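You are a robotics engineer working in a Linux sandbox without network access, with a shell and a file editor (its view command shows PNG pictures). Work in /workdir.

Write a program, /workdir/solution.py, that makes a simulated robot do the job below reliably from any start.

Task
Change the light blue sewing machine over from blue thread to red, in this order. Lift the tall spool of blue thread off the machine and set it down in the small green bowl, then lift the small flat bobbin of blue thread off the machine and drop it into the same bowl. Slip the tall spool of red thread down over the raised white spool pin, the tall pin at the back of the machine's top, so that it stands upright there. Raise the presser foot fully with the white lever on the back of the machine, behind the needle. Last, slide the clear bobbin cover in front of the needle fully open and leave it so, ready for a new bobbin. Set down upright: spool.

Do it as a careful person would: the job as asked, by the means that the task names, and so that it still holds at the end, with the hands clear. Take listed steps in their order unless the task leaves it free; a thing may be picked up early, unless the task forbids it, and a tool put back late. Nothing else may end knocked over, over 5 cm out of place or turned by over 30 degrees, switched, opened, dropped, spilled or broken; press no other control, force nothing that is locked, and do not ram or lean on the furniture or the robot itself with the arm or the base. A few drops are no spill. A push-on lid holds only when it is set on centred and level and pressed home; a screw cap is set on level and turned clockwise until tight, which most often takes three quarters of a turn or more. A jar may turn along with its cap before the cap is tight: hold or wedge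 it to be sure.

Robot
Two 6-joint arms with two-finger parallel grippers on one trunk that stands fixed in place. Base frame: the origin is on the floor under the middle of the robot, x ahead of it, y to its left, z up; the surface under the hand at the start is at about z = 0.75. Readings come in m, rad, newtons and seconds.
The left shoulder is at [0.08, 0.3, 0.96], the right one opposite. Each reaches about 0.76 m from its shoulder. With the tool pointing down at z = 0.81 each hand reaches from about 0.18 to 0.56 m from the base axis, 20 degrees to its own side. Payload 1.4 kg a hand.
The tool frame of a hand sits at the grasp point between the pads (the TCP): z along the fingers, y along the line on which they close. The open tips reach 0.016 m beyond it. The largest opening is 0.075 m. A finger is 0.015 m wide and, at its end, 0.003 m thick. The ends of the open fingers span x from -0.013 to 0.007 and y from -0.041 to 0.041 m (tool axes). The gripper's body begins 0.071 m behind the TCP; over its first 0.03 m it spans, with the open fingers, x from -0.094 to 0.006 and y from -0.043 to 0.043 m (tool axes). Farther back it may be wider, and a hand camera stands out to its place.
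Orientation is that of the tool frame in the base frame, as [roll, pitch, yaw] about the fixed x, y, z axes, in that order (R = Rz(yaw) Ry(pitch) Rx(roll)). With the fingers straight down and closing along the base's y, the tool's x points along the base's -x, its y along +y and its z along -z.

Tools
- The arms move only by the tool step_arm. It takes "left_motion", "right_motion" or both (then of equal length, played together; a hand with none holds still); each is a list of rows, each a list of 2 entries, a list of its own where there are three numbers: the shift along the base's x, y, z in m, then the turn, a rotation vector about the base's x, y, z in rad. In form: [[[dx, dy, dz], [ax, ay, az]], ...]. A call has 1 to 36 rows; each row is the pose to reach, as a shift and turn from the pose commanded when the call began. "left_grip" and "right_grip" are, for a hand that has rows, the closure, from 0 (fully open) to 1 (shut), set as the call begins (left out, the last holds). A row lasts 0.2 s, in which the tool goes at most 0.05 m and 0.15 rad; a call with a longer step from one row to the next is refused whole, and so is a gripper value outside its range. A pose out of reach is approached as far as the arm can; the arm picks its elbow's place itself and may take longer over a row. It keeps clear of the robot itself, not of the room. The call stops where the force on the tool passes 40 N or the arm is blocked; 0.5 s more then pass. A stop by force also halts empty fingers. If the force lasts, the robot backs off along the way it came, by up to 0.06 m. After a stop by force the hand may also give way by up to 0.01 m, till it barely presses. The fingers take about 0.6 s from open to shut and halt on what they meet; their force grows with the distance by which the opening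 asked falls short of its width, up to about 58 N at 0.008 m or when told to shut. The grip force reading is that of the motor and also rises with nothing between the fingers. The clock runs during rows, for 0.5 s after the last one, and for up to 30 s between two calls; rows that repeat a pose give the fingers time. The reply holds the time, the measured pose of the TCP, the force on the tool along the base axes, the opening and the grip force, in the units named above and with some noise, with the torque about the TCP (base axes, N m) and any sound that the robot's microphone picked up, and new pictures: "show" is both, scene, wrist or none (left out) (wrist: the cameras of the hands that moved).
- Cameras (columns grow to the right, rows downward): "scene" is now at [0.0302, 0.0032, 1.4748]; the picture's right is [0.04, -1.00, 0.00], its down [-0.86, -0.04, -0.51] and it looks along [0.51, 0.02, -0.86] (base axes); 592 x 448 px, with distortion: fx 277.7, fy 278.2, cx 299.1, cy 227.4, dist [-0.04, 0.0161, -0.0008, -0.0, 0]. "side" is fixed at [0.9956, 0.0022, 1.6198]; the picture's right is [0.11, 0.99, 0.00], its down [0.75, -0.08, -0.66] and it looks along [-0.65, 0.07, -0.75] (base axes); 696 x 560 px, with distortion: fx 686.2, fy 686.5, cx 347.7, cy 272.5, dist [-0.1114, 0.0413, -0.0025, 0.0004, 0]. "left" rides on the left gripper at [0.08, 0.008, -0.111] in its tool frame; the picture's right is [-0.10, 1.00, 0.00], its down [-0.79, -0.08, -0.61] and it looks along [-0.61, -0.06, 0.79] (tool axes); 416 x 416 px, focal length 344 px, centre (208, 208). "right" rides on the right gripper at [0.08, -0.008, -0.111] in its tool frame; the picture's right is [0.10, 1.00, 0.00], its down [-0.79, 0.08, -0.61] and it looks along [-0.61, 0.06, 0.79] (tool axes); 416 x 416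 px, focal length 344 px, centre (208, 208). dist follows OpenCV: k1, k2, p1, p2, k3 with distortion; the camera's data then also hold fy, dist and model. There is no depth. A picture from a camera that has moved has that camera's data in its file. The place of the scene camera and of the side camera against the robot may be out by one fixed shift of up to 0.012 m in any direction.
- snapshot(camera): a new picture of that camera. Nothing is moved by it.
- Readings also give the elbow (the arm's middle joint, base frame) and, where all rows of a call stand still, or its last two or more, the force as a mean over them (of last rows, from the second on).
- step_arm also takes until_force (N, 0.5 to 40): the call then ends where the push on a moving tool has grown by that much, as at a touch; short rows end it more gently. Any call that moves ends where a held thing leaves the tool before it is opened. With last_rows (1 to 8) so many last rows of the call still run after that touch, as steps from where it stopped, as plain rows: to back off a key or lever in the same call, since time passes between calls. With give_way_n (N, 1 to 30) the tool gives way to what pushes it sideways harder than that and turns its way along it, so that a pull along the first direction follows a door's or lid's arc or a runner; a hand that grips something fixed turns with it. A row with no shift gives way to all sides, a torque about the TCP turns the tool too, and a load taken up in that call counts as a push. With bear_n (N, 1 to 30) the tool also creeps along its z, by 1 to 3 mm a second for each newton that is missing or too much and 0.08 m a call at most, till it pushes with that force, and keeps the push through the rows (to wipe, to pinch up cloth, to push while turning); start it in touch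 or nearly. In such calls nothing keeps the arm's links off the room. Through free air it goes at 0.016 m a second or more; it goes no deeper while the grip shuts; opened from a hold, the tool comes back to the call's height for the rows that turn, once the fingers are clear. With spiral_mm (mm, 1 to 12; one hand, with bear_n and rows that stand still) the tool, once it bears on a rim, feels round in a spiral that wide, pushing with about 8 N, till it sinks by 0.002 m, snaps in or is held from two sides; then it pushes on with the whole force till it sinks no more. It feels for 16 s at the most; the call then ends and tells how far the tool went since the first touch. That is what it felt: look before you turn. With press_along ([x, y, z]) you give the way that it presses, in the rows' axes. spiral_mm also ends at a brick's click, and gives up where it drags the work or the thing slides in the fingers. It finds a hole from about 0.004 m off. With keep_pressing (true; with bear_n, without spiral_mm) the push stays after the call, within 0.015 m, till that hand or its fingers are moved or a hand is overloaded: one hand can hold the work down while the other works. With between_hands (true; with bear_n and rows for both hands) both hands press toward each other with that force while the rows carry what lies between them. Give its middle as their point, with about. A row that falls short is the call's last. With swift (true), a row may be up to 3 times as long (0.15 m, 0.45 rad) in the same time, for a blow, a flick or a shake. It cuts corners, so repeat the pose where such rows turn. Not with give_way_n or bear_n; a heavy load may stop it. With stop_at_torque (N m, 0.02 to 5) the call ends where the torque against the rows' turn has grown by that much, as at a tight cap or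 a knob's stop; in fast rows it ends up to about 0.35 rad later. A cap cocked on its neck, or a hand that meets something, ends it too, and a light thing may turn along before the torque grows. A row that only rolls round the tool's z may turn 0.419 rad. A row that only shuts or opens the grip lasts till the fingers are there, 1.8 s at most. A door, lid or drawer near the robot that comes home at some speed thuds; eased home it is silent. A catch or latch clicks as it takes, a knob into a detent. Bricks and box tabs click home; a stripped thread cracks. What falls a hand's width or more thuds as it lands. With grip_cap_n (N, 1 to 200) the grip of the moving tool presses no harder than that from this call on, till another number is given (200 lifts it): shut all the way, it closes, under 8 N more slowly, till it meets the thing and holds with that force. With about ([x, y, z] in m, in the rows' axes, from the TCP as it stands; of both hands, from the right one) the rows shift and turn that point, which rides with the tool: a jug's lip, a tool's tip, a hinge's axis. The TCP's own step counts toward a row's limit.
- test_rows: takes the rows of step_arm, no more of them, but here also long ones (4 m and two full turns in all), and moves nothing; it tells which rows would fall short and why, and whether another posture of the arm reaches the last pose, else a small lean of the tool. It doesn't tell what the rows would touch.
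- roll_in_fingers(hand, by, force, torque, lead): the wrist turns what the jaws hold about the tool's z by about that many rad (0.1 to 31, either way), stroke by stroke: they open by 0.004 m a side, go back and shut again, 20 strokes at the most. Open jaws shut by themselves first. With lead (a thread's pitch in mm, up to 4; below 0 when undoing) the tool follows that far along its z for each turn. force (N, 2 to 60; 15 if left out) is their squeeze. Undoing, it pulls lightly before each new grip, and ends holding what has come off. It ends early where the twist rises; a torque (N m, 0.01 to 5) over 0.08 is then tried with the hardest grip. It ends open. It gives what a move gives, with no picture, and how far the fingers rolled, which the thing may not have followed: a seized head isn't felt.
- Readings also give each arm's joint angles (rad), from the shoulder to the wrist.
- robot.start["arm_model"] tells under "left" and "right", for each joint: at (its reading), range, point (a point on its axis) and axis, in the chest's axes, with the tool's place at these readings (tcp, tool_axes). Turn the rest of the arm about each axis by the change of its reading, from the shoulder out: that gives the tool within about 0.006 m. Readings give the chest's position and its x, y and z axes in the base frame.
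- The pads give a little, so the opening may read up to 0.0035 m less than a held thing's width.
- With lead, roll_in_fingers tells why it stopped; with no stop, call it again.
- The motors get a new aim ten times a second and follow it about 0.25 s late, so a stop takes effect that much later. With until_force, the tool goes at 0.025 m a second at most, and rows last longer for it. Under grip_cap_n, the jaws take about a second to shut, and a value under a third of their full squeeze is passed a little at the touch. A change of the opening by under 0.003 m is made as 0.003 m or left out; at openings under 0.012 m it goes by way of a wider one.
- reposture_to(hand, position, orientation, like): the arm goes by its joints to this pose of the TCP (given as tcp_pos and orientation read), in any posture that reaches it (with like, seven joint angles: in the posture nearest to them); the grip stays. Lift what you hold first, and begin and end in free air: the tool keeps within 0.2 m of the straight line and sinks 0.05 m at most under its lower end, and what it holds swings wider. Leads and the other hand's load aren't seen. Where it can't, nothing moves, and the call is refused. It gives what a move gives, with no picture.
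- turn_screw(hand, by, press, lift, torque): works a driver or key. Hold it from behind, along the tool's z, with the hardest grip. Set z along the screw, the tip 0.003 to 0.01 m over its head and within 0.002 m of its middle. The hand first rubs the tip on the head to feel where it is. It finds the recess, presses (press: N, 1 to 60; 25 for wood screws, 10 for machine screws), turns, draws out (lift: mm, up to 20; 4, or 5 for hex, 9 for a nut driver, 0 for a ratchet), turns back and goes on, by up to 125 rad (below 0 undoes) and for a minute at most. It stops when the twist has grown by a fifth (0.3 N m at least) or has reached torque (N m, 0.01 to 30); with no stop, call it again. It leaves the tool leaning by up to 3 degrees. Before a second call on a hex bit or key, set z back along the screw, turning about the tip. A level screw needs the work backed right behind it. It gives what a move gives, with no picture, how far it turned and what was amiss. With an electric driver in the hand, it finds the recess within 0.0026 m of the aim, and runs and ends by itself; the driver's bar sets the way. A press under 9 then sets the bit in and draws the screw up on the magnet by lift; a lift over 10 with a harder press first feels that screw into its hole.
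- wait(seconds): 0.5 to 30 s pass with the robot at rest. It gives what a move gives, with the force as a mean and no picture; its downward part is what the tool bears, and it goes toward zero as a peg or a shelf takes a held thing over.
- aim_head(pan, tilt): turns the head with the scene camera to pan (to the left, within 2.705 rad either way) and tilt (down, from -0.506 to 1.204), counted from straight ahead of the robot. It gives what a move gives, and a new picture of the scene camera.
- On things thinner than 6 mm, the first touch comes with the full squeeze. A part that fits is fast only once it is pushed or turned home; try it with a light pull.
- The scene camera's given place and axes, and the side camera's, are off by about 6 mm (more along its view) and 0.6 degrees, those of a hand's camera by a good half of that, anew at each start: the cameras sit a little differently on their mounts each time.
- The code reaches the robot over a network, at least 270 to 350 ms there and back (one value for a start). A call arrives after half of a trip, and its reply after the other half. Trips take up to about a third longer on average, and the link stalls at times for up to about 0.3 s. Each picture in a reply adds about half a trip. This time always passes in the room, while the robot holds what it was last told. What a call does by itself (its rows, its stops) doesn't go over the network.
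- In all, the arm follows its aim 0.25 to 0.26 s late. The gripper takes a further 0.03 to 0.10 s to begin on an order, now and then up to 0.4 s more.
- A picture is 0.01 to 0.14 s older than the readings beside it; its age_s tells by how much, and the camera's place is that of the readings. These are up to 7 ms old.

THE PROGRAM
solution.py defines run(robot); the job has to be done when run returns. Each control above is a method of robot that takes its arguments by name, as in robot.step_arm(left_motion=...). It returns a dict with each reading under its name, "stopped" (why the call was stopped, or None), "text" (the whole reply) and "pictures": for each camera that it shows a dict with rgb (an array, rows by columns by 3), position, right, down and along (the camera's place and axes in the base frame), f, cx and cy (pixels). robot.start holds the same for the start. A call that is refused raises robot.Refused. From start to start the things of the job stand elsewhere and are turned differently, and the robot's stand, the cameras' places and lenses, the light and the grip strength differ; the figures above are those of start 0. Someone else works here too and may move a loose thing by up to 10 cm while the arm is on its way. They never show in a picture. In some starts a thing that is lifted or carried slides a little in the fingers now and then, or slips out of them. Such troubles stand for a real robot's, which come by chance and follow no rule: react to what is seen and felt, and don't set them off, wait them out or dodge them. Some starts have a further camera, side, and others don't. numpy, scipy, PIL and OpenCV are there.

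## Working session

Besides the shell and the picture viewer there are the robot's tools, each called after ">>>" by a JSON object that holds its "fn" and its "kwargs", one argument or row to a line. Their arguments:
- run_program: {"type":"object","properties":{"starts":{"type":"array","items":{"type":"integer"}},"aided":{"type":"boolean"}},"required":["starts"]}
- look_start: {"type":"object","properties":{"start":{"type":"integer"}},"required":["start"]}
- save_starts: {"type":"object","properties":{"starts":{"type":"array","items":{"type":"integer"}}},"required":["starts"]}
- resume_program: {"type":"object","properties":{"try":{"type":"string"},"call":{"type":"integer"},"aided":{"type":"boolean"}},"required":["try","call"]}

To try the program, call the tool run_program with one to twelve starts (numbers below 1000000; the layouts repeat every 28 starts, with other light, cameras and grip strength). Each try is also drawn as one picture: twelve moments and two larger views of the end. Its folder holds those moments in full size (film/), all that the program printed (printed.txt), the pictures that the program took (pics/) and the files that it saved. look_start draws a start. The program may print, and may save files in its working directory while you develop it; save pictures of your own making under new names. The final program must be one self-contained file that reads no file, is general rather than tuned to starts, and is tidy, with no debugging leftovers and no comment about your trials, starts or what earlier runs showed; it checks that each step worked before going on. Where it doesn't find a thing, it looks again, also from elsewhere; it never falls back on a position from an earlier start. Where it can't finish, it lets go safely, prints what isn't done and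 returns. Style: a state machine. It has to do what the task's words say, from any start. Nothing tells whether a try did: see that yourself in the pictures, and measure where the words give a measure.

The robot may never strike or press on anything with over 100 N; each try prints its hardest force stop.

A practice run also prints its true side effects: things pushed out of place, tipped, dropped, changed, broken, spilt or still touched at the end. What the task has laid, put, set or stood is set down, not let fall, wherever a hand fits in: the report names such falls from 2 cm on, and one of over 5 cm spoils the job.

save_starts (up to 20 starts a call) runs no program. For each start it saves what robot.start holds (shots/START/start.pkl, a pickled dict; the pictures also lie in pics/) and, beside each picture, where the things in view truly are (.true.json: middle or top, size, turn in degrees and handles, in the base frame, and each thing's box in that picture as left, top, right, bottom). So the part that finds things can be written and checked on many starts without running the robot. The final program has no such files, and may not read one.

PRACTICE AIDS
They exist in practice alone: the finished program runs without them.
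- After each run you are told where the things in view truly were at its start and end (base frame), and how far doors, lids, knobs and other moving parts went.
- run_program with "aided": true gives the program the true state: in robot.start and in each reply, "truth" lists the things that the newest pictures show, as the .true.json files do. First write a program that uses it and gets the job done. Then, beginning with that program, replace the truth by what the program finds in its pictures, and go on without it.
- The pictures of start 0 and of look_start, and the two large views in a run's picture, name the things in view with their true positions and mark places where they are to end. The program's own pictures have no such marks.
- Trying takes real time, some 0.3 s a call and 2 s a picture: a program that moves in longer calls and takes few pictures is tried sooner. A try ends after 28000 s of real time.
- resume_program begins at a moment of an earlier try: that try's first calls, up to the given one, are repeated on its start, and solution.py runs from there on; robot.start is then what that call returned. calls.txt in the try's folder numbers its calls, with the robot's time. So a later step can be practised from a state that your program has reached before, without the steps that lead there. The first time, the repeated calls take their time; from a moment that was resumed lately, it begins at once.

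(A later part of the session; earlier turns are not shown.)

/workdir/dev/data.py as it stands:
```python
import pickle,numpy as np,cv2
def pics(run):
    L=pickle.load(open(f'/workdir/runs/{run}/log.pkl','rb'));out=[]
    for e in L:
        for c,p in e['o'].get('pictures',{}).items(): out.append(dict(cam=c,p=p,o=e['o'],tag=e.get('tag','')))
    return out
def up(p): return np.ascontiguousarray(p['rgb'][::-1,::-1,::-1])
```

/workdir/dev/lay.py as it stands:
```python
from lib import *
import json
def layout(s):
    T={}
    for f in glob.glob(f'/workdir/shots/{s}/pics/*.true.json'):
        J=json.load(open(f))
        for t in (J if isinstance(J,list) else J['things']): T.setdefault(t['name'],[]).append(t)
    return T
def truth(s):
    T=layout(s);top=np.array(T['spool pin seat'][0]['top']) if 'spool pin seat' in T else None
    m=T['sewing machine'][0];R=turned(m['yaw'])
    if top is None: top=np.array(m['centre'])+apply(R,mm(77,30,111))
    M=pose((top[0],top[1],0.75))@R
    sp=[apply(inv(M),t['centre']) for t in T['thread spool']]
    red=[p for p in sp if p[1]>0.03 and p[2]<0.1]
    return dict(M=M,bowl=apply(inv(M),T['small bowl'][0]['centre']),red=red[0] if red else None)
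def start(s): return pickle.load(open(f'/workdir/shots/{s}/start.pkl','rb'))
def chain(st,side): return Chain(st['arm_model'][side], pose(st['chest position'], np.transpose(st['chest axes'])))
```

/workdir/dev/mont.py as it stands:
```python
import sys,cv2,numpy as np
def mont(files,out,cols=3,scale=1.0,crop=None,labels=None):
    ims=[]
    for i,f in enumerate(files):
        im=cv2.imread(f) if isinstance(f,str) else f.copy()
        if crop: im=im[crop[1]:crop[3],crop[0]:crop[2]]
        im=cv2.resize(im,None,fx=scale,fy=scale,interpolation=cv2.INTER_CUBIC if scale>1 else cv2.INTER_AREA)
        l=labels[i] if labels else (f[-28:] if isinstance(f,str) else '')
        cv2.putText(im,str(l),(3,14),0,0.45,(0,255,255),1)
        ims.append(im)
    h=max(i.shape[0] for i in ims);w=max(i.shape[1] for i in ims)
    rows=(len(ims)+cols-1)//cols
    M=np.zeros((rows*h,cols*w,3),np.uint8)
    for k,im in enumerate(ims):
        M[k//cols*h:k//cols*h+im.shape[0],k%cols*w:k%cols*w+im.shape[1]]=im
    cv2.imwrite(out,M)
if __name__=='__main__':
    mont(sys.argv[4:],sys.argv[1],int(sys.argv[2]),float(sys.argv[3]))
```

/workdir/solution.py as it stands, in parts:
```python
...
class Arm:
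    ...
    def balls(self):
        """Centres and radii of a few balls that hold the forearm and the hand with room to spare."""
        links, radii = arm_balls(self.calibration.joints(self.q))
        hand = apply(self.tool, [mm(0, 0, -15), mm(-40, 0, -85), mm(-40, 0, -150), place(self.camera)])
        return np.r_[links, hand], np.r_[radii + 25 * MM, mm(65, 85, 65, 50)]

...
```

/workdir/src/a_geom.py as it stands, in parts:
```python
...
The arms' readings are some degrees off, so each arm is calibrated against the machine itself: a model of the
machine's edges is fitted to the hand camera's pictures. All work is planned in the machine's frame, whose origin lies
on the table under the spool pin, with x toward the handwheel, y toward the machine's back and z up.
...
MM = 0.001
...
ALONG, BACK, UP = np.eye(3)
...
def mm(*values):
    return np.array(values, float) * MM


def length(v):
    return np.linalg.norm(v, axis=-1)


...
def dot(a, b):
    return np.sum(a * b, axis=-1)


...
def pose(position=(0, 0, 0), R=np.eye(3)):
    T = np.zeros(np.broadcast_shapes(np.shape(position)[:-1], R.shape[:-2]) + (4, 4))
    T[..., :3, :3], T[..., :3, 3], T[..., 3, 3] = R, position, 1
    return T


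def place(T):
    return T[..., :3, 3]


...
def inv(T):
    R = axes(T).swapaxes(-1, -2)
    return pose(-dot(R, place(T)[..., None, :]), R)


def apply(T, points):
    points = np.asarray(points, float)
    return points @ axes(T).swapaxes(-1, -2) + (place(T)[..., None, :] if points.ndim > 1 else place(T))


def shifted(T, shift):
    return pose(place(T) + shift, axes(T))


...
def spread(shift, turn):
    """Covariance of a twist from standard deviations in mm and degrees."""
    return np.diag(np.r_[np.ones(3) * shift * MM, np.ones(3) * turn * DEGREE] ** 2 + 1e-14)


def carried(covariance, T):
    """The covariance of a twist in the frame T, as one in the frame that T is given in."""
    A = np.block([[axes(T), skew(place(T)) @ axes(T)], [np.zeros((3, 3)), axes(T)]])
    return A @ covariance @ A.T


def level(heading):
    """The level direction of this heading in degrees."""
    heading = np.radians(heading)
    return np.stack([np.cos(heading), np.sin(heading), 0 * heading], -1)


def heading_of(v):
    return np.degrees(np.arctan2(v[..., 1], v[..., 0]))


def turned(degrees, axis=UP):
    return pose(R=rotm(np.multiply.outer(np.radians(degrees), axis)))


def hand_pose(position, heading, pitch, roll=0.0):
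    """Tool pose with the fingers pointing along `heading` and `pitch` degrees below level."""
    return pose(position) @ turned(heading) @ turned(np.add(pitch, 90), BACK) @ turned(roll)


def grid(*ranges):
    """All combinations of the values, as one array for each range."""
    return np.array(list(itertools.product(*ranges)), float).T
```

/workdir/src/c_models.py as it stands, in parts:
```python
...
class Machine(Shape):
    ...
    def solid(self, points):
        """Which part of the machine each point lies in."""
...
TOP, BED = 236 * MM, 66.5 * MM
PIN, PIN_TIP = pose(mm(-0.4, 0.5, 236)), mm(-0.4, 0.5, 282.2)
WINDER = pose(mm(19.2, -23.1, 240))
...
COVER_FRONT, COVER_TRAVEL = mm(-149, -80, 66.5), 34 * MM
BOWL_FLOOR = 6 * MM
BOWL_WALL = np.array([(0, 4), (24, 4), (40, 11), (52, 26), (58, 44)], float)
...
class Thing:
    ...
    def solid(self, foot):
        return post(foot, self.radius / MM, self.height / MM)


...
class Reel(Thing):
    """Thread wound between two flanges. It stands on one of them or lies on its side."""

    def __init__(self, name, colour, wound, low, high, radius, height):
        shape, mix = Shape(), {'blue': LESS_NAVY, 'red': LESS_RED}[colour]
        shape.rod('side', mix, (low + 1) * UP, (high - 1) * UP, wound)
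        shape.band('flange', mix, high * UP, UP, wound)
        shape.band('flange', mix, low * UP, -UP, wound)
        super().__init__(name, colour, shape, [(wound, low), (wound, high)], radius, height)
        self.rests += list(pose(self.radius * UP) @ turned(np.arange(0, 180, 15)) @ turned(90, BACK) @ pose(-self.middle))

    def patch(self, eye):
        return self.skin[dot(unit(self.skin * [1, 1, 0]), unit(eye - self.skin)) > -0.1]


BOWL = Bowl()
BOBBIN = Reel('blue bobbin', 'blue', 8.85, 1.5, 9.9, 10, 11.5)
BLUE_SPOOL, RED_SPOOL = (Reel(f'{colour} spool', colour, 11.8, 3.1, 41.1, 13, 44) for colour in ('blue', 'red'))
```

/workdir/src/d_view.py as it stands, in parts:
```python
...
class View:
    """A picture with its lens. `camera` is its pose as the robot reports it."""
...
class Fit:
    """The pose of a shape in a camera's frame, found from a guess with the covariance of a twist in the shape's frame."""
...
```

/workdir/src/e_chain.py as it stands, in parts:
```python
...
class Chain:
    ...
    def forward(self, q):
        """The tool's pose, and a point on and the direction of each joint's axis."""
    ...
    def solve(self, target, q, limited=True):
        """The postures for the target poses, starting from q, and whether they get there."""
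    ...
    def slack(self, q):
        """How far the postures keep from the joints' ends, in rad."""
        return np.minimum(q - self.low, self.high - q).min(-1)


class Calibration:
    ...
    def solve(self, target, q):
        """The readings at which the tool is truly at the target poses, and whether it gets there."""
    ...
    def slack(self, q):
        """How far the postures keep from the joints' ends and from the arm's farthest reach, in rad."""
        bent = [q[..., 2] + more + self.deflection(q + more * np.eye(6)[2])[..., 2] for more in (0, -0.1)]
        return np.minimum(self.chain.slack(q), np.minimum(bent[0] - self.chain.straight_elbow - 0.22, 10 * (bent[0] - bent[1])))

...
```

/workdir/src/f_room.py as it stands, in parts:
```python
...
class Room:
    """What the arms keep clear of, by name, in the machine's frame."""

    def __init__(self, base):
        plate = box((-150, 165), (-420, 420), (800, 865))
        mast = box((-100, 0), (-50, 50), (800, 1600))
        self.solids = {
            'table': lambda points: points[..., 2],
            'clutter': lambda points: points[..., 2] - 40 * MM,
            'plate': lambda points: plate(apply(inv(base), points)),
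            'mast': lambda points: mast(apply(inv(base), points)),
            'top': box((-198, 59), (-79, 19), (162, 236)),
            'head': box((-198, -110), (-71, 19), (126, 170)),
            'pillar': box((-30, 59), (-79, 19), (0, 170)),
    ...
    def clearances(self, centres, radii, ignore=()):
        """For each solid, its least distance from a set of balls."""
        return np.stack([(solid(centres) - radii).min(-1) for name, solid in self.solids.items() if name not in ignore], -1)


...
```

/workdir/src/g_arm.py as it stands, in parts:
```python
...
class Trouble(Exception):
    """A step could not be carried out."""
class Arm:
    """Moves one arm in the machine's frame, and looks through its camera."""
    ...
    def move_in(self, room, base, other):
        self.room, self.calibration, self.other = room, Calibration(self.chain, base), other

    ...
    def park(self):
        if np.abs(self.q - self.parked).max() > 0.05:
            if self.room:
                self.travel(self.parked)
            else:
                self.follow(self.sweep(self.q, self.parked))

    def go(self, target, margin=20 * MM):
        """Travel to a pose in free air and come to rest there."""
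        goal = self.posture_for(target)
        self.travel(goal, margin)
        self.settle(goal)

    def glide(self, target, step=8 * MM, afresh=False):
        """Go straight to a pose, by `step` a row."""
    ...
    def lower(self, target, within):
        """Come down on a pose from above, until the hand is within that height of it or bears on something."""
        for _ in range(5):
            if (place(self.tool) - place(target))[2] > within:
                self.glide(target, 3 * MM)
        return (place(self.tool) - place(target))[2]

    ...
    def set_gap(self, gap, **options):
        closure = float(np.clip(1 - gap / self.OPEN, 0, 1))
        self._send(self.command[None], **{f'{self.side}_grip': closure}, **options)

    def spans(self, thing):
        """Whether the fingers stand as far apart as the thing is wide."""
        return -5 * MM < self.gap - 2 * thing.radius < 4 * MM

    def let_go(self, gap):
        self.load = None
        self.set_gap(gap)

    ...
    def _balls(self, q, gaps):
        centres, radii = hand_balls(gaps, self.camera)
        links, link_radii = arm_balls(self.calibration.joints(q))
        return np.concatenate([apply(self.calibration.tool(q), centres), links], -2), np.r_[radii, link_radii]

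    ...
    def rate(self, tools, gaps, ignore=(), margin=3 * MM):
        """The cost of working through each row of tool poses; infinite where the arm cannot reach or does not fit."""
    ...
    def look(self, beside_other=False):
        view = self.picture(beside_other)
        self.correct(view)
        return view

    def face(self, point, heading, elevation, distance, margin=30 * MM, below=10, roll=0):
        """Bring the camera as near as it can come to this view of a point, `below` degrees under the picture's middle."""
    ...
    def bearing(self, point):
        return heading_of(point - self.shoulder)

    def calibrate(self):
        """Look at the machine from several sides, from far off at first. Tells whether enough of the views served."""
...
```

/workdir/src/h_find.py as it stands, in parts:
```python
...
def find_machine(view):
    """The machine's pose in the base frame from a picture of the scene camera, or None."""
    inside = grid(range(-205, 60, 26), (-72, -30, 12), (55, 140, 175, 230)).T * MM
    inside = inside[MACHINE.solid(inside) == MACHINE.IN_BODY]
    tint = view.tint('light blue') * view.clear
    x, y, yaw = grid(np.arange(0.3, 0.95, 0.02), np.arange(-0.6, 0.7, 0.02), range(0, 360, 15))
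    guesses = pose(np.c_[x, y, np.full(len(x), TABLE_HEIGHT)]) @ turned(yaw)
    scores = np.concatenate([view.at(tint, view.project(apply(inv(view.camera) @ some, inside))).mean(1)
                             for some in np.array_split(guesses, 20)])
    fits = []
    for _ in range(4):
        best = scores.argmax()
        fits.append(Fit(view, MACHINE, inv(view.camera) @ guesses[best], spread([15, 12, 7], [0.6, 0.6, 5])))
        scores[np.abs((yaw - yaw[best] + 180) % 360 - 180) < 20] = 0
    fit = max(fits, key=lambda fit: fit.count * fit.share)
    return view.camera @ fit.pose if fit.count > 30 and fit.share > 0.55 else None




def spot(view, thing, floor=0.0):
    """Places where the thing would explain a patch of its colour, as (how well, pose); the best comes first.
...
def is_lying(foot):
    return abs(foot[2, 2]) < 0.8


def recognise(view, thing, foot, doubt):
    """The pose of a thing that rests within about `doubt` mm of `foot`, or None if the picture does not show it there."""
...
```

View /workdir/start0/pics/000_scene.png

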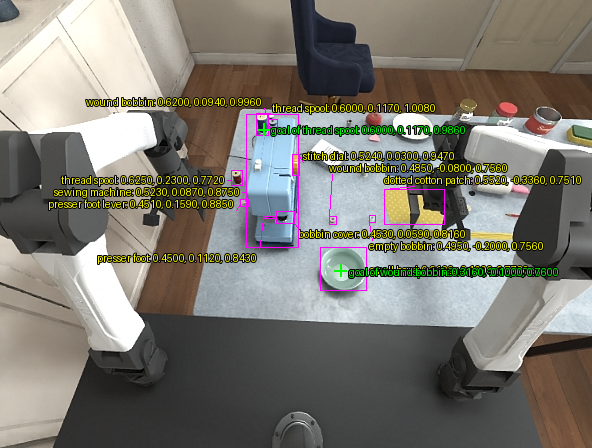

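View /workdir/start0/pics/000_side.png

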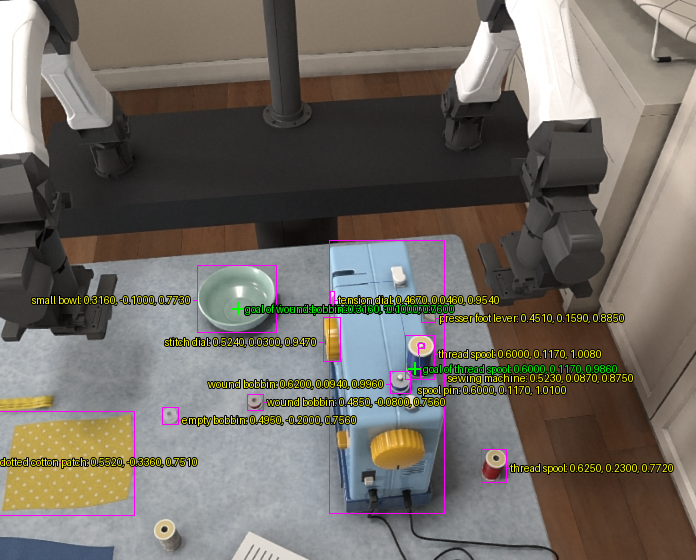

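```bash
cd /workdir; python - <<'EOF'
import re
p='src/c_models.py'; s=open(p).read()
s=s.replace('''    """Thread wound between two flanges. It stands on one of them or lies on its side."""

    def __init__(self, name, colour, wound, low, high, radius, height):
''','''    """Thread wound between two flanges. It stands on one of them or lies on its side.

    Each of its `holds` gives a height on its axis and how far beyond the TCP that point lies in the fingers.
    """

    def __init__(self, name, colour, wound, low, high, radius, height, opening, pitches, holds):
''')
s=s.replace('''turned(90, BACK) @ pose(-self.middle))
''','''turned(90, BACK) @ pose(-self.middle))
        self.opening = opening * MM
        pitch, level_held, depth = np.array([(pitch, *hold) for pitch in pitches for hold in holds], float).T
        self.grips = hand_pose(np.outer(level_held * MM, UP), 0, pitch) @ pose(np.outer(-depth * MM, UP) - MM * ALONG)
        self.insecurity = (depth / 8) ** 2
''')
s=s.replace('''BOBBIN = Reel('blue bobbin', 'blue', 8.85, 1.5, 9.9, 10, 11.5)
BLUE_SPOOL, RED_SPOOL = (Reel(f'{colour} spool', colour, 11.8, 3.1, 41.1, 13, 44) for colour in ('blue', 'red'))
''','''BOBBIN = Reel('blue bobbin', 'blue', 8.85, 1.5, 9.9, 10, 11.5, 34, range(0, 90, 6), [(7.5, 6), (10, 6), (7, 9), (9.5, 9), (8, 11)])
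BLUE_SPOOL, RED_SPOOL = (Reel(f'{colour} spool', colour, 11.8, 3.1, 41.1, 13, 44, 44, range(0, 61, 4),
                              [(22, 7), (28, 0), (34, 0), (36, 6), (39, 10)]) for colour in ('blue', 'red'))
''')
s=s.replace("BOWL_FLOOR = 6 * MM","BOWL_FLOOR = 4 * MM")
open(p,'w').write(s)
p='src/h_find.py'; s=open(p).read()
s=s.replace("else None\n\n\n\n\ndef spot","else None\n\n\ndef spot")
open(p,'w').write(s)
EOF
cat > src/i_plan.py <<'EOF'
# ---------------------------------------------------------------- choosing how to hold a reel

Way = namedtuple('Way', 'cost tool')
SPINS = turned(np.arange(0, 360, 10))
REST_SPOTS = pose([mm(x, y, 236) for x, y in ((-52, -8), (-80, -8), (-98, -35), (-135, -40), (-165, -40))])


def lift_at(foot):
    """How far a reel has to rise to be free of the place where it rests."""
    on_top = place(foot)[2] > TOP - 10 * MM and length(place(foot) - place(PIN)) > 15 * MM
    return (30 if on_top else 60) * MM * UP


def before(tool):
    """Where the open hand stands before it reaches in for a grip, and after it has let go."""
    return shifted(tool @ pose(mm(0, 0, -42)), 6 * MM * UP)


def ways(arm, reel, feet, grips):
    """For each grip, the best way for the arm to take the reel from one of the poses `feet` or to leave it there."""
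    tools = feet @ grips[:, None]
    stations = np.stack([before(tools), tools, shifted(tools, lift_at(feet[0]))], -3)
    cost = arm.rate(stations, [reel.opening, 2 * reel.radius], [reel.name], (1.2 if reel is BOBBIN else 2.5) * MM)
    cost += np.maximum(place(feet)[:, 2] - place(feet)[:, 2].min(), 0) / (15 * MM) * (not is_lying(feet[0]))
    return Way(cost.min(1), tools[np.arange(len(grips)), cost.argmin(1)])


def alike(reel, foot):
    """The poses in which a reel fills the same space."""
    over = pose(2 * reel.middle) @ turned(180, ALONG)
    return np.concatenate([foot @ SPINS, foot @ over @ SPINS]) if is_lying(foot) else foot @ SPINS


def drop_spots(bowl):
    """Poses inside the bowl, round its middle, from which the bobbin may fall."""
    swing, height = grid((0, 50, -50, 90, -90), (24, 38, 52))
    beside = pose(-35 * MM * level(swing) + np.outer(height * MM, UP))
    return (bowl @ SPINS[::2, None] @ beside).reshape(-1, 4, 4)


EOF
cat > src/j_job.py <<'EOF'
# ---------------------------------------------------------------- the job

class State(Enum):
    """Each state is carried out by the Job's method of the same name, which returns the next one."""
    (SURVEY, NEXT_STEP, FIND, GRASP, CARRY, STAND_ON_TOP, STAND_IN_BOWL, DROP_IN_BOWL, SLIP_ON_PIN,
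     RAISE_FOOT, OPEN_COVER, RECOVER, GIVE_UP, CLEAR_HANDS, END) = range(15)


Step = namedtuple('Step', 'words start reel delivery')
STEPS = (Step('find the sewing machine', State.SURVEY, None, None),
         Step('stand the blue spool in the bowl', State.FIND, BLUE_SPOOL, State.STAND_IN_BOWL),
         Step('drop the blue bobbin into the bowl', State.FIND, BOBBIN, State.DROP_IN_BOWL),
         Step('slip the red spool over the spool pin', State.FIND, RED_SPOOL, State.SLIP_ON_PIN),
         Step('raise the presser foot', State.RAISE_FOOT, None, None),
         Step('slide the bobbin cover open', State.OPEN_COVER, None, None))


class Job:
    PATIENCE = 12                                    # so often a state may be entered for one step

    def __init__(self, robot):
        self.robot = robot
        self.arms = [Arm(robot, side) for side in ('left', 'right')]
        self.arm = self.arms[0]                      # the one at work
        self.room = self.base = None
        self.places = {}
        self.to_do = list(STEPS)

    def run(self):
        state, visits = State.NEXT_STEP, Counter()
        while state is not State.END:
            visits[state, len(self.to_do)] += 1
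            if visits[state, len(self.to_do)] > self.PATIENCE:
                state = State.GIVE_UP
            try:
                state = getattr(self, state.name.lower())()
            except (Trouble, self.robot.Refused) as trouble:
                print(f'{state.name}: {trouble}')
                state = {State.GIVE_UP: State.CLEAR_HANDS, State.CLEAR_HANDS: State.END}.get(state, State.RECOVER)
        for step in self.to_do:
            print(f'Not done: {step.words}.')

    @property
    def reel(self):
        return self.to_do[0].reel

    def step_done(self):
        print(f'Done: {self.to_do.pop(0).words}.')
        return State.NEXT_STEP

    def use(self, arm):
        arm.other.park()
        self.arm = arm

    def note(self, thing, foot):
        self.places[thing], self.room.solids[thing.name] = foot, thing.solid(foot)

    # ------------------------------------------------------------ searching

    def overview(self, camera):
        """A picture from a camera that does not ride on a hand, with the arms out of its way."""
        for arm in self.arms:
            arm.park()
        return View(self.robot.snapshot(camera=camera)['pictures'][camera])

    def look_at(self, point, swing=0, elevation=40, distance=230 * MM):
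        """A picture of a point by the arm at work or, if the other one is much nearer to it, by that one."""
        for arm in sorted(self.arms, key=lambda arm: length(point - arm.shoulder) - 0.15 * (arm is self.arm)):
            try:
                self.use(arm)
                arm.face(point, arm.bearing(point) + swing, elevation, distance)
                return arm.look()
            except Trouble as trouble:
                print(trouble)

    def wide_views(self):
        for camera in ('scene', 'side'):
            if camera in self.robot.start['pictures']:
                view = self.overview(camera)
                view.camera = self.base @ view.camera
                yield view
        for point in ((30, 110, 0), (-180, 110, 0), (-80, -30, 236), (-320, -40, 0), (-150, -190, 0), (50, -200, 0)):
            view = self.look_at(mm(*point), elevation=45, distance=0.36)
            if view:
                yield view

    def guesses(self, thing):
        """Places within the arms' reach where the thing may be."""
        if thing in self.places:
            yield self.places[thing]
        for view in self.wide_views():
            found = [foot for score, foot in spot(view, thing) if score > 0.25]
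            yield from [foot for foot in found if min(length(place(foot) - arm.shoulder) for arm in self.arms) < 0.85][:2]

    def sight(self, view, thing, guess, doubt):
        """The pose of the thing as the picture shows it at or near the guess, or None."""
        foot = recognise(view, thing, guess, doubt)
        floor = BOWL_FLOOR if thing is not BOWL and self.in_bowl(guess) else 0.0
        for score, other in spot(view, thing, floor) if foot is None else ():
            if foot is None and score > 0.5 and length(place(other) - place(guess)) < 0.15:
                foot = recognise(view, thing, other, 5)
        return foot

    def locate(self, thing):
        for guess in self.guesses(thing):
            view = self.look_at(apply(guess, thing.middle), distance=(280 if thing is BOWL else 220) * MM)
            foot = self.sight(view, thing, guess, 7) if view else None
            if foot is not None:
                return self.note(thing, foot)
        raise Trouble(f'the {thing.name} is nowhere to be seen')

    def confirm(self, view, thing, doubt):
        """The thing's pose from a closer picture; it has to be still about where it was."""
        last = self.places[thing]
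        foot = self.sight(view, thing, last, doubt)
        if foot is not None:
            self.note(thing, foot)
        if foot is None or length(place(foot) - place(last)) > 4 * doubt * MM or foot[:3, 2] @ last[:3, 2] < 0.9:
            raise Trouble(f'the {thing.name} is not where it was')
        return foot

    def in_bowl(self, foot):
        return BOWL in self.places and length(place(foot) - place(self.places[BOWL])) < 50 * MM

    # ------------------------------------------------------------ planning

    def destinations(self):
        if self.reel is BOBBIN:
            return drop_spots(self.places[BOWL])
        return (PIN if self.reel is RED_SPOOL else shifted(self.places[BOWL], BOWL_FLOOR * UP)) @ SPINS

    def costs(self, feet):
        return np.array([ways(arm, self.reel, feet, self.reel.grips).cost for arm in self.arms])

    def detours(self):
        """For each rest spot, each arm and each grip: the cost of standing the reel there and delivering it afresh."""
        deliver = self.costs(self.destinations()) + self.reel.insecurity
        stand = np.array([self.costs(spot @ SPINS) for spot in REST_SPOTS])
        return stand, (stand + deliver).min((1, 2))

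    def way_to(self, feet):
        """The best way to bring the load, as it is held, to one of these poses."""
        cost, tool = ways(self.arm, self.reel, feet, inv(self.arm.held)[None])
        return Way(cost[0], tool[0])

    # ------------------------------------------------------------ handling

    def feel_hold(self, view):
        """Measure how the load sits in the fingers."""
        arm, reel = self.arm, self.reel
        pinch = pose(place(inv(arm.held))[2] * UP)
        for shift, turn in ((3, 6), (7, 18)):
            doubt = carried(spread([shift, 0.5, shift], [1, turn, 0.1]), pinch)
            fit = Fit(view, reel.shape, inv(arm.camera) @ arm.held, doubt)
            if fit.count >= 12 and fit.share > 0.6:
                arm.held = arm.camera @ fit.pose
                return True
        return False

    def upright(self, spot, tool):
        """The tool pose nearest to `tool` at which the load stands upright on the spot."""
        return pose(place(spot)) @ turned(heading_of((tool @ self.arm.held)[:3, 0])) @ inv(self.arm.held)

    def release(self, foot):
        arm = self.arm
        arm.let_go(self.reel.opening)
        self.note(self.reel, foot)
        arm.glide(before(arm.tool), 6 * MM, afresh=True)

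    def set_down(self, spot, tool):
        tool = self.upright(spot, tool)
        self.arm.glide(shifted(tool, 8 * MM * UP))
        self.arm.glide(shifted(tool, -2 * MM * UP), 3 * MM)
        if self.arm.lower(shifted(tool, -2 * MM * UP), 2.5 * MM) > 12 * MM:
            raise Trouble(f'the {self.reel.name} does not get down')
        self.release(pose(np.r_[place(self.arm.tool @ self.arm.held)[:2], place(spot)[2]]))

    def hover_over_bowl(self):
        """Bring the load over the bowl and look at both once more; returns the tool pose for letting go."""
        for near in (False, True):
            cost, tool = self.way_to(self.destinations())
            if np.isinf(cost):
                raise Trouble('the hand does not fit into the bowl')
            if near:
                return tool
            self.arm.go(shifted(tool, 60 * MM * UP))
            view = self.arm.look()
            self.feel_hold(view)
            self.confirm(view, BOWL, 6)

    # ------------------------------------------------------------ states

    def next_step(self):
        return self.to_do[0].start if self.to_do else State.CLEAR_HANDS

    def survey(self):
        machine = find_machine(self.overview('scene'))
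        if machine is None:
            raise Trouble('the machine is not in the picture')
        self.base = inv(machine)
        self.room = Room(self.base)
        self.note(BLUE_SPOOL, PIN)
        self.note(BOBBIN, WINDER)
        for arm, other in (self.arms, self.arms[::-1]):
            arm.move_in(self.room, self.base, other)
        for arm in self.arms[::-1]:
            self.use(arm)
            if not arm.calibrate():
                raise Trouble(f'the {arm.side} camera does not make out the machine')
        return self.step_done()

    def find(self):
        reel = self.reel
        if reel is not RED_SPOOL and BOWL not in self.places:
            self.locate(BOWL)
        self.locate(reel)
        foot = self.places[reel]
        there = length(place(foot) - place(PIN)) < 5 * MM if reel is RED_SPOOL else self.in_bowl(foot)
        return self.step_done() if there and (reel is BOBBIN or not is_lying(foot)) else State.GRASP

    def grasp(self):
        reel, foot = self.reel, self.places[self.reel]
        takes = [ways(arm, reel, alike(reel, foot), reel.grips) for arm in self.arms]
        take = np.array([way.cost for way in takes]) + reel.insecurity
        cost = take + self.costs(self.destinations())
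        if cost.min() > 7:
            stand, onward = self.detours()
            cost = np.minimum(cost, take + (stand + onward[:, None, None]).min(0))
        if np.isinf(cost.min()):
            raise Trouble(f'no hand can take the {reel.name} where it is')
        side, grip = np.unravel_index(cost.argmin(), cost.shape)
        arm, hold = self.arms[side], inv(foot) @ takes[side].tool[grip]
        self.use(arm)
        arm.go(before(foot @ hold), 15 * MM)
        arm.set_gap(reel.opening)
        foot = self.confirm(arm.look(), reel, 4)
        for _ in range(3):
            arm.glide(foot @ hold, 6 * MM)
            foot = self.confirm(arm.look(), reel, 2.5)
            if length(place(inv(foot) @ arm.tool) - place(hold)) < 2 * MM:
                break
        arm.set_gap(0, grip_cap_n=25)
        if not arm.spans(reel):
            arm.set_gap(reel.opening)
            raise Trouble(f'the fingers missed the {reel.name}')
        arm.load, arm.held = reel, inv(arm.tool) @ foot @ hold @ inv(reel.grips[grip])
        del self.room.solids[reel.name]
        arm.glide(shifted(arm.tool, lift_at(foot)), 4 * MM)
        return State.CARRY

    def carry(self):
        self.feel_hold(self.arm.look())
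        return self.to_do[0].delivery if np.isfinite(self.way_to(self.destinations()).cost) else State.STAND_ON_TOP

    def stand_on_top(self):
        options = [self.way_to(spot @ SPINS) for spot in REST_SPOTS]
        cost = np.array([way.cost for way in options]) + self.detours()[1]
        if np.isinf(cost.min()):
            raise Trouble(f'there is no place to take the {self.reel.name} anew')
        spot, tool = REST_SPOTS[cost.argmin()], options[cost.argmin()].tool
        self.arm.go(shifted(tool, lift_at(spot)), 12 * MM)
        self.feel_hold(self.arm.look())
        self.set_down(spot, tool)
        return State.FIND

    def stand_in_bowl(self):
        tool = self.hover_over_bowl()
        self.set_down(shifted(self.places[BOWL], BOWL_FLOOR * UP), tool)
        return State.FIND

    def drop_in_bowl(self):
        self.arm.glide(self.hover_over_bowl())
        self.release(pose(place(self.arm.tool @ self.arm.held) * [1, 1, 0] + 10 * MM * UP))
        return State.FIND

    def slip_on_pin(self):
        return State.CLEAR_HANDS

    def raise_foot(self):
        return State.CLEAR_HANDS

    def open_cover(self):
        return State.CLEAR_HANDS

    def recover(self):
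        return State.CARRY if self.arm.load else State.NEXT_STEP

    def give_up(self):
        return State.CLEAR_HANDS

    def clear_hands(self):
        for arm in (self.arm, self.arm.other):
            arm.park()
        return State.END


def run(robot):
    Job(robot).run()
EOF
cat dev/lib.py
```

```text
import sys,glob,pickle;sys.path.insert(0,'/workdir/dev')
for f in sorted(glob.glob('/workdir/src/*.py')):
    exec(compile(open(f).read(),f,'exec'))
from mont import mont
from data import pics
def draw(fit,s=2,flip=True,im=None):
    v=fit.view
    if im is None: im=cv2.resize(np.clip(v.rgb[...,::-1],0,255).astype(np.uint8),None,fx=s,fy=s,interpolation=cv2.INTER_CUBIC)
    if len(fit.seen):
        for p,ok in zip(fit.seen[1],fit.found):
            cv2.circle(im,tuple(np.rint(((p+.5)*s-.5)*4).astype(int)),3,(0,255,0) if ok else (0,0,255),-1,cv2.LINE_AA,2)
    return np.ascontiguousarray(im[::-1,::-1]) if flip else im
```

```bash
cd /workdir/dev; cat > fake.py <<'EOF'
from lay import *
import time
np.set_printoptions(linewidth=200, suppress=True, precision=1)
class FakeRobot:
    Refused=KeyError
    def __init__(s,st): s.start=st
def fake_job(s,j4=(0,0)):
    st=start(s);T=truth(s);job=Job(FakeRobot(st));job.base=inv(T['M']);job.room=Room(job.base)
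    for a,b,o in ((*job.arms,j4[0]),(*job.arms[::-1],j4[1])):
        a.move_in(job.room,job.base,b);a.calibration.errors[3]=np.radians(o);a.q=a.parked
    job.note(BLUE_SPOOL,PIN);job.note(BOBBIN,WINDER);job.note(BOWL,pose(T['bowl']*[1,1,0]));job.note(RED_SPOOL,pose(T['red']*[1,1,0]))
    job.to_do.pop(0)
    return job
def hp(tool): return 'h%.0f p%.0f'%(heading_of(-tool[:3,0]*.5+tool[:3,2]),-np.degrees(np.arcsin(tool[2,2])))
def plan(job):
    t=time.time();reel=job.reel;foot=job.places[reel]
    takes=[ways(arm,reel,alike(reel,foot),reel.grips) for arm in job.arms]
    take=np.array([w.cost for w in takes])+reel.insecurity
    cost=take+job.costs(job.destinations());direct=cost.min();tag='direct'
    if cost.min()>7:
        stand,onward=job.detours();via=take+stand+onward[:,None,None]
        if via.min()<direct: tag='via%d'%via.min((1,2)).argmin()
        cost=np.minimum(cost,via.min(0))
    side,grip=np.unravel_index(cost.argmin(),cost.shape)
    return '%s %s %.1f(%.1f) %s g%d %.0fs'%('LR'[side],tag,cost.min(),direct,hp(takes[side].tool[grip]),grip%5,time.time()-t)
if __name__=='__main__':
  for s in map(int,sys.argv[1].split(',')):
    for j4 in map(float,sys.argv[2].split(',')):
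        job=fake_job(s,(j4,j4));out=[plan(job)]
        job.note(BLUE_SPOOL,shifted(job.places[BOWL],BOWL_FLOOR*UP));job.to_do.pop(0);out.append(plan(job))
        del job.room.solids[BOBBIN.name];job.to_do.pop(0);out.append(plan(job))
        print(s,j4,' | '.join(out),flush=True)
EOF
export OMP_NUM_THREADS=1 OPENBLAS_NUM_THREADS=1; (python fake.py 0,3,4,19 -7,0,7 > /tmp/a.txt 2>&1 &  python fake.py 9,17,20,27 -7,0,7 > /tmp/b.txt 2>&1; wait); cat /tmp/a.txt /tmp/b.txt
```

```text
Still running in the background as job /tmp/bash_jobs.1000/13a6a1827de8 (pid 3838).
```

```bash
cat /tmp/a.txt /tmp/b.txt
```

```text
0 -7.0 L direct 2.2(2.2) h-30 p32 g2 13s | L direct 6.4(6.4) h-40 p30 g3 95s | L direct 1.9(1.9) h-10 p32 g2 6s
0 0.0 L direct 1.9(1.9) h-30 p36 g2 15s | R direct 5.4(5.4) h40 p24 g3 107s | L direct 1.6(1.6) h-30 p36 g2 8s
0 7.0 L direct 1.8(1.8) h-30 p36 g2 16s | R direct 5.4(5.4) h40 p24 g3 92s | L direct 1.5(1.5) h-30 p36 g2 9s
3 -7.0 L via4 3.6(inf) h-30 p-0 g2 49s | R direct 5.9(5.9) h30 p24 g3 77s | L direct inf(inf) h0 p-0 g0 34s
9 -7.0 L via4 3.1(inf) h-30 p-0 g2 52s | R via4 9.1(inf) h40 p12 g3 190s | L direct inf(inf) h0 p-0 g0 35s
9 0.0 L via4 3.0(inf) h-30 p8 g2 53s | R direct 5.4(5.4) h40 p24 g3 80s | L via2 5.2(inf) h-50 p28 g4 45s
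```

```bash
kill -- -$(cat /tmp/bash_jobs.1000/13a6a1827de8/pid); cd /workdir/dev; export OMP_NUM_THREADS=1; cat > /tmp/t.py <<'EOF'
from fake import *
np.set_printoptions(precision=4)
for s in (0,4):
  for side in ('left','right'):
    c=chain(start(s),side);T,P,W=c.forward(np.zeros(6));print(s,side,c.rest);print(np.c_[P,W]);print(T) if s==0 else None;print(c.low,c.high)
import cProfile,pstats
job=fake_job(0)
cProfile.run('plan(job)','/tmp/p');pstats.Stats('/tmp/p').sort_stats('cumtime').print_stats(14)
EOF
timeout 200 python < /tmp/t.py | cut -c1-150
```

```text
0 left [ 0.0044  0.4648  1.6263  1.0479  1.5755 -0.0047]
[[ 0.06    0.3     0.919   0.      0.     -1.    ]
 [ 0.08    0.3     0.9599  0.      1.      0.    ]
 [ 0.08    0.3     1.2239  0.      1.      0.    ]
 [ 0.02    0.3     1.469   0.      1.     -0.    ]
 [-0.0194  0.3001  1.543  -1.      0.      0.    ]
 [ 0.0201  0.2648  1.543   0.      1.      0.    ]]
[[ 1.      0.0001 -0.      0.064 ]
 [-0.     -0.     -1.      0.1338]
 [-0.0001  1.     -0.      1.543 ]
 [ 0.      0.      0.      1.    ]]
[-2.5331 -1.4859  0.5399 -1.4859  0.0849 -2.0095] [2.9694 2.0095 3.0043 1.4859 3.0567 2.0095]
0 right [-0.004   0.4667  1.6301  1.0467  1.5767 -0.0054]
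[[ 0.06   -0.3     0.919   0.      0.      1.    ]
 [ 0.08   -0.3     0.9599 -0.      1.      0.    ]
 [ 0.08   -0.2999  1.2239 -0.      1.      0.    ]
 [ 0.02   -0.3     1.4689 -0.      1.      0.    ]
 [-0.0195 -0.3     1.5429  1.      0.      0.0001]
 [ 0.02   -0.2647  1.5429 -0.      1.     -0.0001]]
[[ 1.      0.0001 -0.      0.064 ]
 [ 0.     -0.0001  1.     -0.1338]
 [ 0.0001 -1.     -0.0001  1.543 ]
 [ 0.      0.      0.      1.    ]]
[-2.5331 -1.4859  0.5403 -1.4859  0.0849 -2.0095] [2.9694 2.0095 3.0043 1.4859 3.0567 2.0095]
4 left [0.1923 0.1339 2.0729 0.9353 1.564  0.1918]
[[ 0.0601  0.2999  0.9191  0.      0.     -1.    ]
 [ 0.0801  0.2999  0.96   -0.0001  1.     -0.    ]
 [ 0.0801  0.2999  1.224  -0.0001  1.      0.    ]
 [ 0.02    0.2998  1.469  -0.0001  1.      0.    ]
 [-0.0194  0.2999  1.543  -1.     -0.0001 -0.    ]
 [ 0.02    0.2645  1.5429 -0.0001  1.      0.    ]]
[-2.5331 -1.4859  0.5406 -1.4859  0.0849 -2.0095] [2.9694 2.0095 3.0043 1.4859 3.0567 2.0095]
4 right [-0.0033  0.4674  1.6296  1.0454  1.5645 -0.0045]
[[ 0.0601 -0.3001  0.9191  0.      0.      1.    ]
 [ 0.0801 -0.3     0.96   -0.0001  1.      0.    ]
 [ 0.08   -0.3001  1.224  -0.0001  1.      0.    ]
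 [ 0.0201 -0.3001  1.469  -0.0001  1.      0.    ]
 [-0.0195 -0.3002  1.543   1.      0.0001 -0.    ]
 [ 0.0201 -0.2648  1.5429 -0.0001  1.     -0.0001]]
[-2.5331 -1.4859  0.5399 -1.4859  0.0849 -2.0095] [2.9694 2.0095 3.0043 1.4859 3.0567 2.0095]
Fri Dec 25 02:01:53 2026    /tmp/p

         166977 function calls (166969 primitive calls) in 14.625 seconds

   Ordered by: cumulative time
   List reduced from 196 to 14 due to restriction <14>

   ncalls  tottime  percall  cumtime  percall filename:lineno(function)
        1    0.000    0.000   14.625   14.625 {built-in method builtins.exec}
        1    0.000    0.000   14.624   14.624 <string>:1(<module>)
        1    0.000    0.000   14.624   14.624 /workdir/dev/fake.py:15(plan)
        4    0.002    0.000   14.622    3.656 /workdir/src/i_plan.py:19(ways)
        4    0.028    0.007   14.614    3.654 /workdir/src/g_arm.py:197(rate)
       27    0.145    0.005   10.286    0.381 /workdir/src/f_room.py:61(clearances)
        1    0.000    0.000    9.913    9.913 /workdir/src/j_job.py:132(costs)
     5117    6.171    0.001    6.171    0.001 {method 'reduce' of 'numpy.ufunc' objects}
      405    1.603    0.004    5.387    0.013 /workdir/src/f_room.py:7(distance)
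        4    0.035    0.009    3.804    0.951 /workdir/src/e_chain.py:116(solve)
      724    0.010    0.000    3.124    0.004 {method 'max' of 'numpy.ndarray' objects}
     1276    0.022    0.000    2.908    0.002 /workdir/src/a_geom.py:28(length)
```

```bash
cd /workdir; python - <<'EOF'
p='src/f_room.py'; s=open(p).read()
s=s.replace('''        """For each solid, its least distance from a set of balls."""
        return np.stack([(solid(centres) - radii).min(-1) for name, solid in self.solids.items() if name not in ignore], -1)
''','''        """For each solid, its least distance from each set of balls; beyond `FAR` it is only a lower bound."""
        centres = np.asfortranarray(centres)
        low, high = centres.reshape(-1, *centres.shape[-2:]).min(0), centres.reshape(-1, *centres.shape[-2:]).max(0)
        least = []
        for solid in (solid for name, solid in self.solids.items() if name not in ignore):
            near = solid((low + high) / 2) - length(high - low) / 2 - radii < self.FAR
            least.append((solid(centres[..., near, :]) - radii[near]).min(-1, initial=self.FAR))
        return np.stack(least, -1)
''')
s=s.replace('''in the machine's frame."""

    def __init__(self, base):''','''in the machine's frame."""

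    FAR = 100 * MM

    def __init__(self, base):''')
open(p,'w').write(s)
p='src/a_geom.py'; s=open(p).read()
s=s.replace("    return np.linalg.norm(v, axis=-1)\n","    return np.sqrt(dot(v, v))\n").replace("    return np.sum(a * b, axis=-1)\n","    return np.einsum('...i,...i', a, b)\n")
open(p,'w').write(s)
EOF
cd dev; export OMP_NUM_THREADS=1; cat > /tmp/t.py <<'EOF'
from fake import *
import cProfile,pstats
job=fake_job(0)
cProfile.run('print(plan(job))','/tmp/p');pstats.Stats('/tmp/p').sort_stats('tottime').print_stats(10)
def cl(self,centres,radii,ignore=()):
    centres=np.asfortranarray(centres)
    return np.stack([(solid(centres) - radii).min(-1) for name, solid in self.solids.items() if name not in ignore], -1)
Room.clearances=cl
cProfile.run('print(plan(job))','/tmp/p');pstats.Stats('/tmp/p').sort_stats('tottime').print_stats(10)
EOF
timeout 200 python < /tmp/t.py | cut -c1-150 | grep -v '^$'
```

```text
L direct 1.9(1.9) h-30 p36 g2 7s
Fri Dec 25 02:02:35 2026    /tmp/p
         192158 function calls (192150 primitive calls) in 7.055 seconds
   Ordered by: internal time
   List reduced from 196 to 10 due to restriction <10>
   ncalls  tottime  percall  cumtime  percall filename:lineno(function)
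     4505    1.778    0.000    1.778    0.000 {built-in method numpy._core._multiarray_umath.c_einsum}
      590    1.274    0.002    2.716    0.005 /workdir/src/e_chain.py:22(forward)
     2826    0.490    0.000    0.490    0.000 {method 'reduce' of 'numpy.ufunc' objects}
       54    0.488    0.009    0.927    0.017 /workdir/src/f_room.py:24(distance)
      521    0.355    0.001    0.357    0.001 /workdir/src/a_geom.py:78(apply)
      810    0.265    0.000    0.498    0.001 /workdir/src/f_room.py:7(distance)
        8    0.217    0.027    1.681    0.210 /workdir/src/e_chain.py:36(solve)
      174    0.202    0.001    2.661    0.015 /workdir/src/e_chain.py:86(deflection)
       27    0.179    0.007    2.397    0.089 /workdir/src/f_room.py:63(clearances)
L direct 1.9(1.9) h-30 p36 g2 10s
Fri Dec 25 02:02:44 2026    /tmp/p
         168631 function calls in 9.899 seconds
   Ordered by: internal time
   List reduced from 193 to 10 due to restriction <10>
   ncalls  tottime  percall  cumtime  percall filename:lineno(function)
     2912    2.290    0.001    2.290    0.001 {built-in method numpy._core._multiarray_umath.c_einsum}
     2205    1.353    0.001    1.353    0.001 {method 'reduce' of 'numpy.ufunc' objects}
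      590    1.129    0.002    2.614    0.004 /workdir/src/e_chain.py:22(forward)
      305    0.860    0.003    0.864    0.003 /workdir/src/a_geom.py:78(apply)
      405    0.851    0.002    1.530    0.004 /workdir/src/f_room.py:7(distance)
       27    0.799    0.030    1.485    0.055 /workdir/src/f_room.py:24(distance)
      135    0.226    0.002    1.787    0.013 /workdir/src/f_room.py:15(distance)
      174    0.202    0.001    2.632    0.015 /workdir/src/e_chain.py:86(deflection)
        8    0.189    0.024    1.540    0.193 /workdir/src/e_chain.py:36(solve)
```

```bash
cd /workdir; python - <<'EOF'
p='src/i_plan.py'; s=open(p).read()
s=s.replace('''    swing, height = grid((0, 50, -50, 90, -90), (24, 38, 52))''','''    swing, height = grid((0, 70, -70), (26, 46))''').replace("SPINS[::2, None]","SPINS[::3, None]")
open(p,'w').write(s)
p='src/j_job.py'; s=open(p).read()
s=s.replace('''    def costs(self, feet):
        return np.array([ways(arm, self.reel, feet, self.reel.grips).cost for arm in self.arms])
''','''    def costs(self, feet, so_far):
        """Adds to a table of costs, by arm and grip, what it takes to leave the reel at one of these poses."""
        total = so_far.copy()
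        for arm, cost in zip(self.arms, total):
            cost[np.isfinite(cost)] += ways(arm, self.reel, feet, self.reel.grips[np.isfinite(cost)]).cost
        return total
''')
s=s.replace('''        deliver = self.costs(self.destinations()) + self.reel.insecurity
        stand = np.array([self.costs(spot @ SPINS) for spot in REST_SPOTS])
''','''        stand = np.array([self.costs(spot @ SPINS, np.zeros((2, len(self.reel.grips)))) for spot in REST_SPOTS])
        deliver = self.costs(self.destinations(), np.where(np.isfinite(stand).any(0), self.reel.insecurity, np.inf))
''')
s=s.replace("cost = take + self.costs(self.destinations())","cost = self.costs(self.destinations(), take)")
open(p,'w').write(s)
p='dev/fake.py'; s=open(p).read()
s=s.replace("cost=take+job.costs(job.destinations())","cost=job.costs(job.destinations(),take)")
open(p,'w').write(s)
EOF
cd dev; export OMP_NUM_THREADS=1; cat > /tmp/t.py <<'EOF'
from fake import *
for s in (3,9,19,20,27):
  for j4 in (-7,-3):
    job=fake_job(s,(j4,j4));job.to_do=job.to_do[2:];del job.room.solids[BOBBIN.name],job.room.solids[BLUE_SPOOL.name]
    arm=job.arms[0];foot=job.places[RED_SPOOL]
    h,p,k=grid(range(-60,41,5),range(16,50,2),range(3))
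    hold=np.array([(36,6),(39,10),(40,12.5)])[k.astype(int)]
    T=foot@hand_pose(np.outer(hold[:,0]*MM,UP),h,p)@pose(np.outer(-hold[:,1]*MM,UP)-MM*ALONG)
    q,ok=arm.calibration.solve(T,arm.chain.rest)
    c=arm.room.clearances(*arm._balls(q,[.044]),('clutter','red spool'));names=[n for n in arm.room.solids if n not in('clutter','red spool')]
    cm=np.where(ok,c.min(1),-1);i=np.argsort(-cm)[:3]
    print(s,j4,place(foot)*1e3,'reach',ok.sum(),'maxp',p[ok].max() if ok.any() else None,[(int(h[j]),int(p[j]),int(k[j]),round(cm[j]*1e3,1),names[c[j].argmin()],round(arm.calibration.slack(q[j]),2)) for j in i])
EOF
timeout 300 python < /tmp/t.py | sed 's/np.float64//g'
```

```text
3 -7 [24. 54.  0.] reach 85 maxp 24.0 [(-25, 24, 2, (-2.5), 'table', (0.22)), (-30, 24, 2, (-2.5), 'table', (0.22)), (-20, 24, 2, (-2.5), 'table', (0.19))]
3 -3 [24. 54.  0.] reach 337 maxp 34.0 [(-50, 30, 2, (11.3), 'foot', (0.07)), (-45, 30, 2, (10.0), 'foot', (0.19)), (-45, 32, 2, (9.9), 'foot', (0.07))]
9 -7 [41. 51.  0.] reach 113 maxp 26.0 [(-30, 26, 2, (4.8), 'table', (0.04)), (-25, 26, 2, (4.3), 'foot', (0.21)), (-20, 26, 2, (3.7), 'foot', (0.21))]
9 -3 [41. 51.  0.] reach 385 maxp 36.0 [(-50, 28, 2, (8.5), 'foot', (0.17)), (-50, 30, 2, (8.4), 'foot', (0.06)), (-45, 28, 2, (7.3), 'foot', (0.28))]
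19 -7 [ 62. 120.   0.] reach 0 maxp None [(-60, 16, 0, (-1000.0), 'table', (-0.28)), (-60, 16, 1, (-1000.0), 'table', (-0.28)), (-60, 16, 2, (-1000.0), 'table', (-0.28))]
19 -3 [ 62. 120.   0.] reach 108 maxp 26.0 [(-15, 26, 2, (2.0), 'table', (0.05)), (-10, 26, 2, (2.0), 'table', (0.04)), (-25, 24, 2, (-3.9), 'table', (0.06))]
20 -7 [41. 79.  0.] reach 0 maxp None [(-60, 16, 0, (-1000.0), 'table', (-0.28)), (-60, 16, 1, (-1000.0), 'table', (-0.28)), (-60, 16, 2, (-1000.0), 'table', (-0.28))]
20 -3 [41. 79.  0.] reach 75 maxp 24.0 [(-25, 24, 2, (-3.3), 'table', (0.01)), (-15, 24, 2, (-3.3), 'table', (0.01)), (-20, 24, 2, (-3.3), 'table', (0.03))]
27 -7 [53. 71.  0.] reach 0 maxp None [(-60, 16, 0, (-1000.0), 'table', (-0.28)), (-60, 16, 1, (-1000.0), 'table', (-0.28)), (-60, 16, 2, (-1000.0), 'table', (-0.28))]
27 -3 [53. 71.  0.] reach 88 maxp 24.0 [(-25, 24, 2, (1.7), 'table', (0.02)), (-10, 24, 2, (1.7), 'table', (0.04)), (-20, 24, 2, (1.7), 'table', (0.07))]
```

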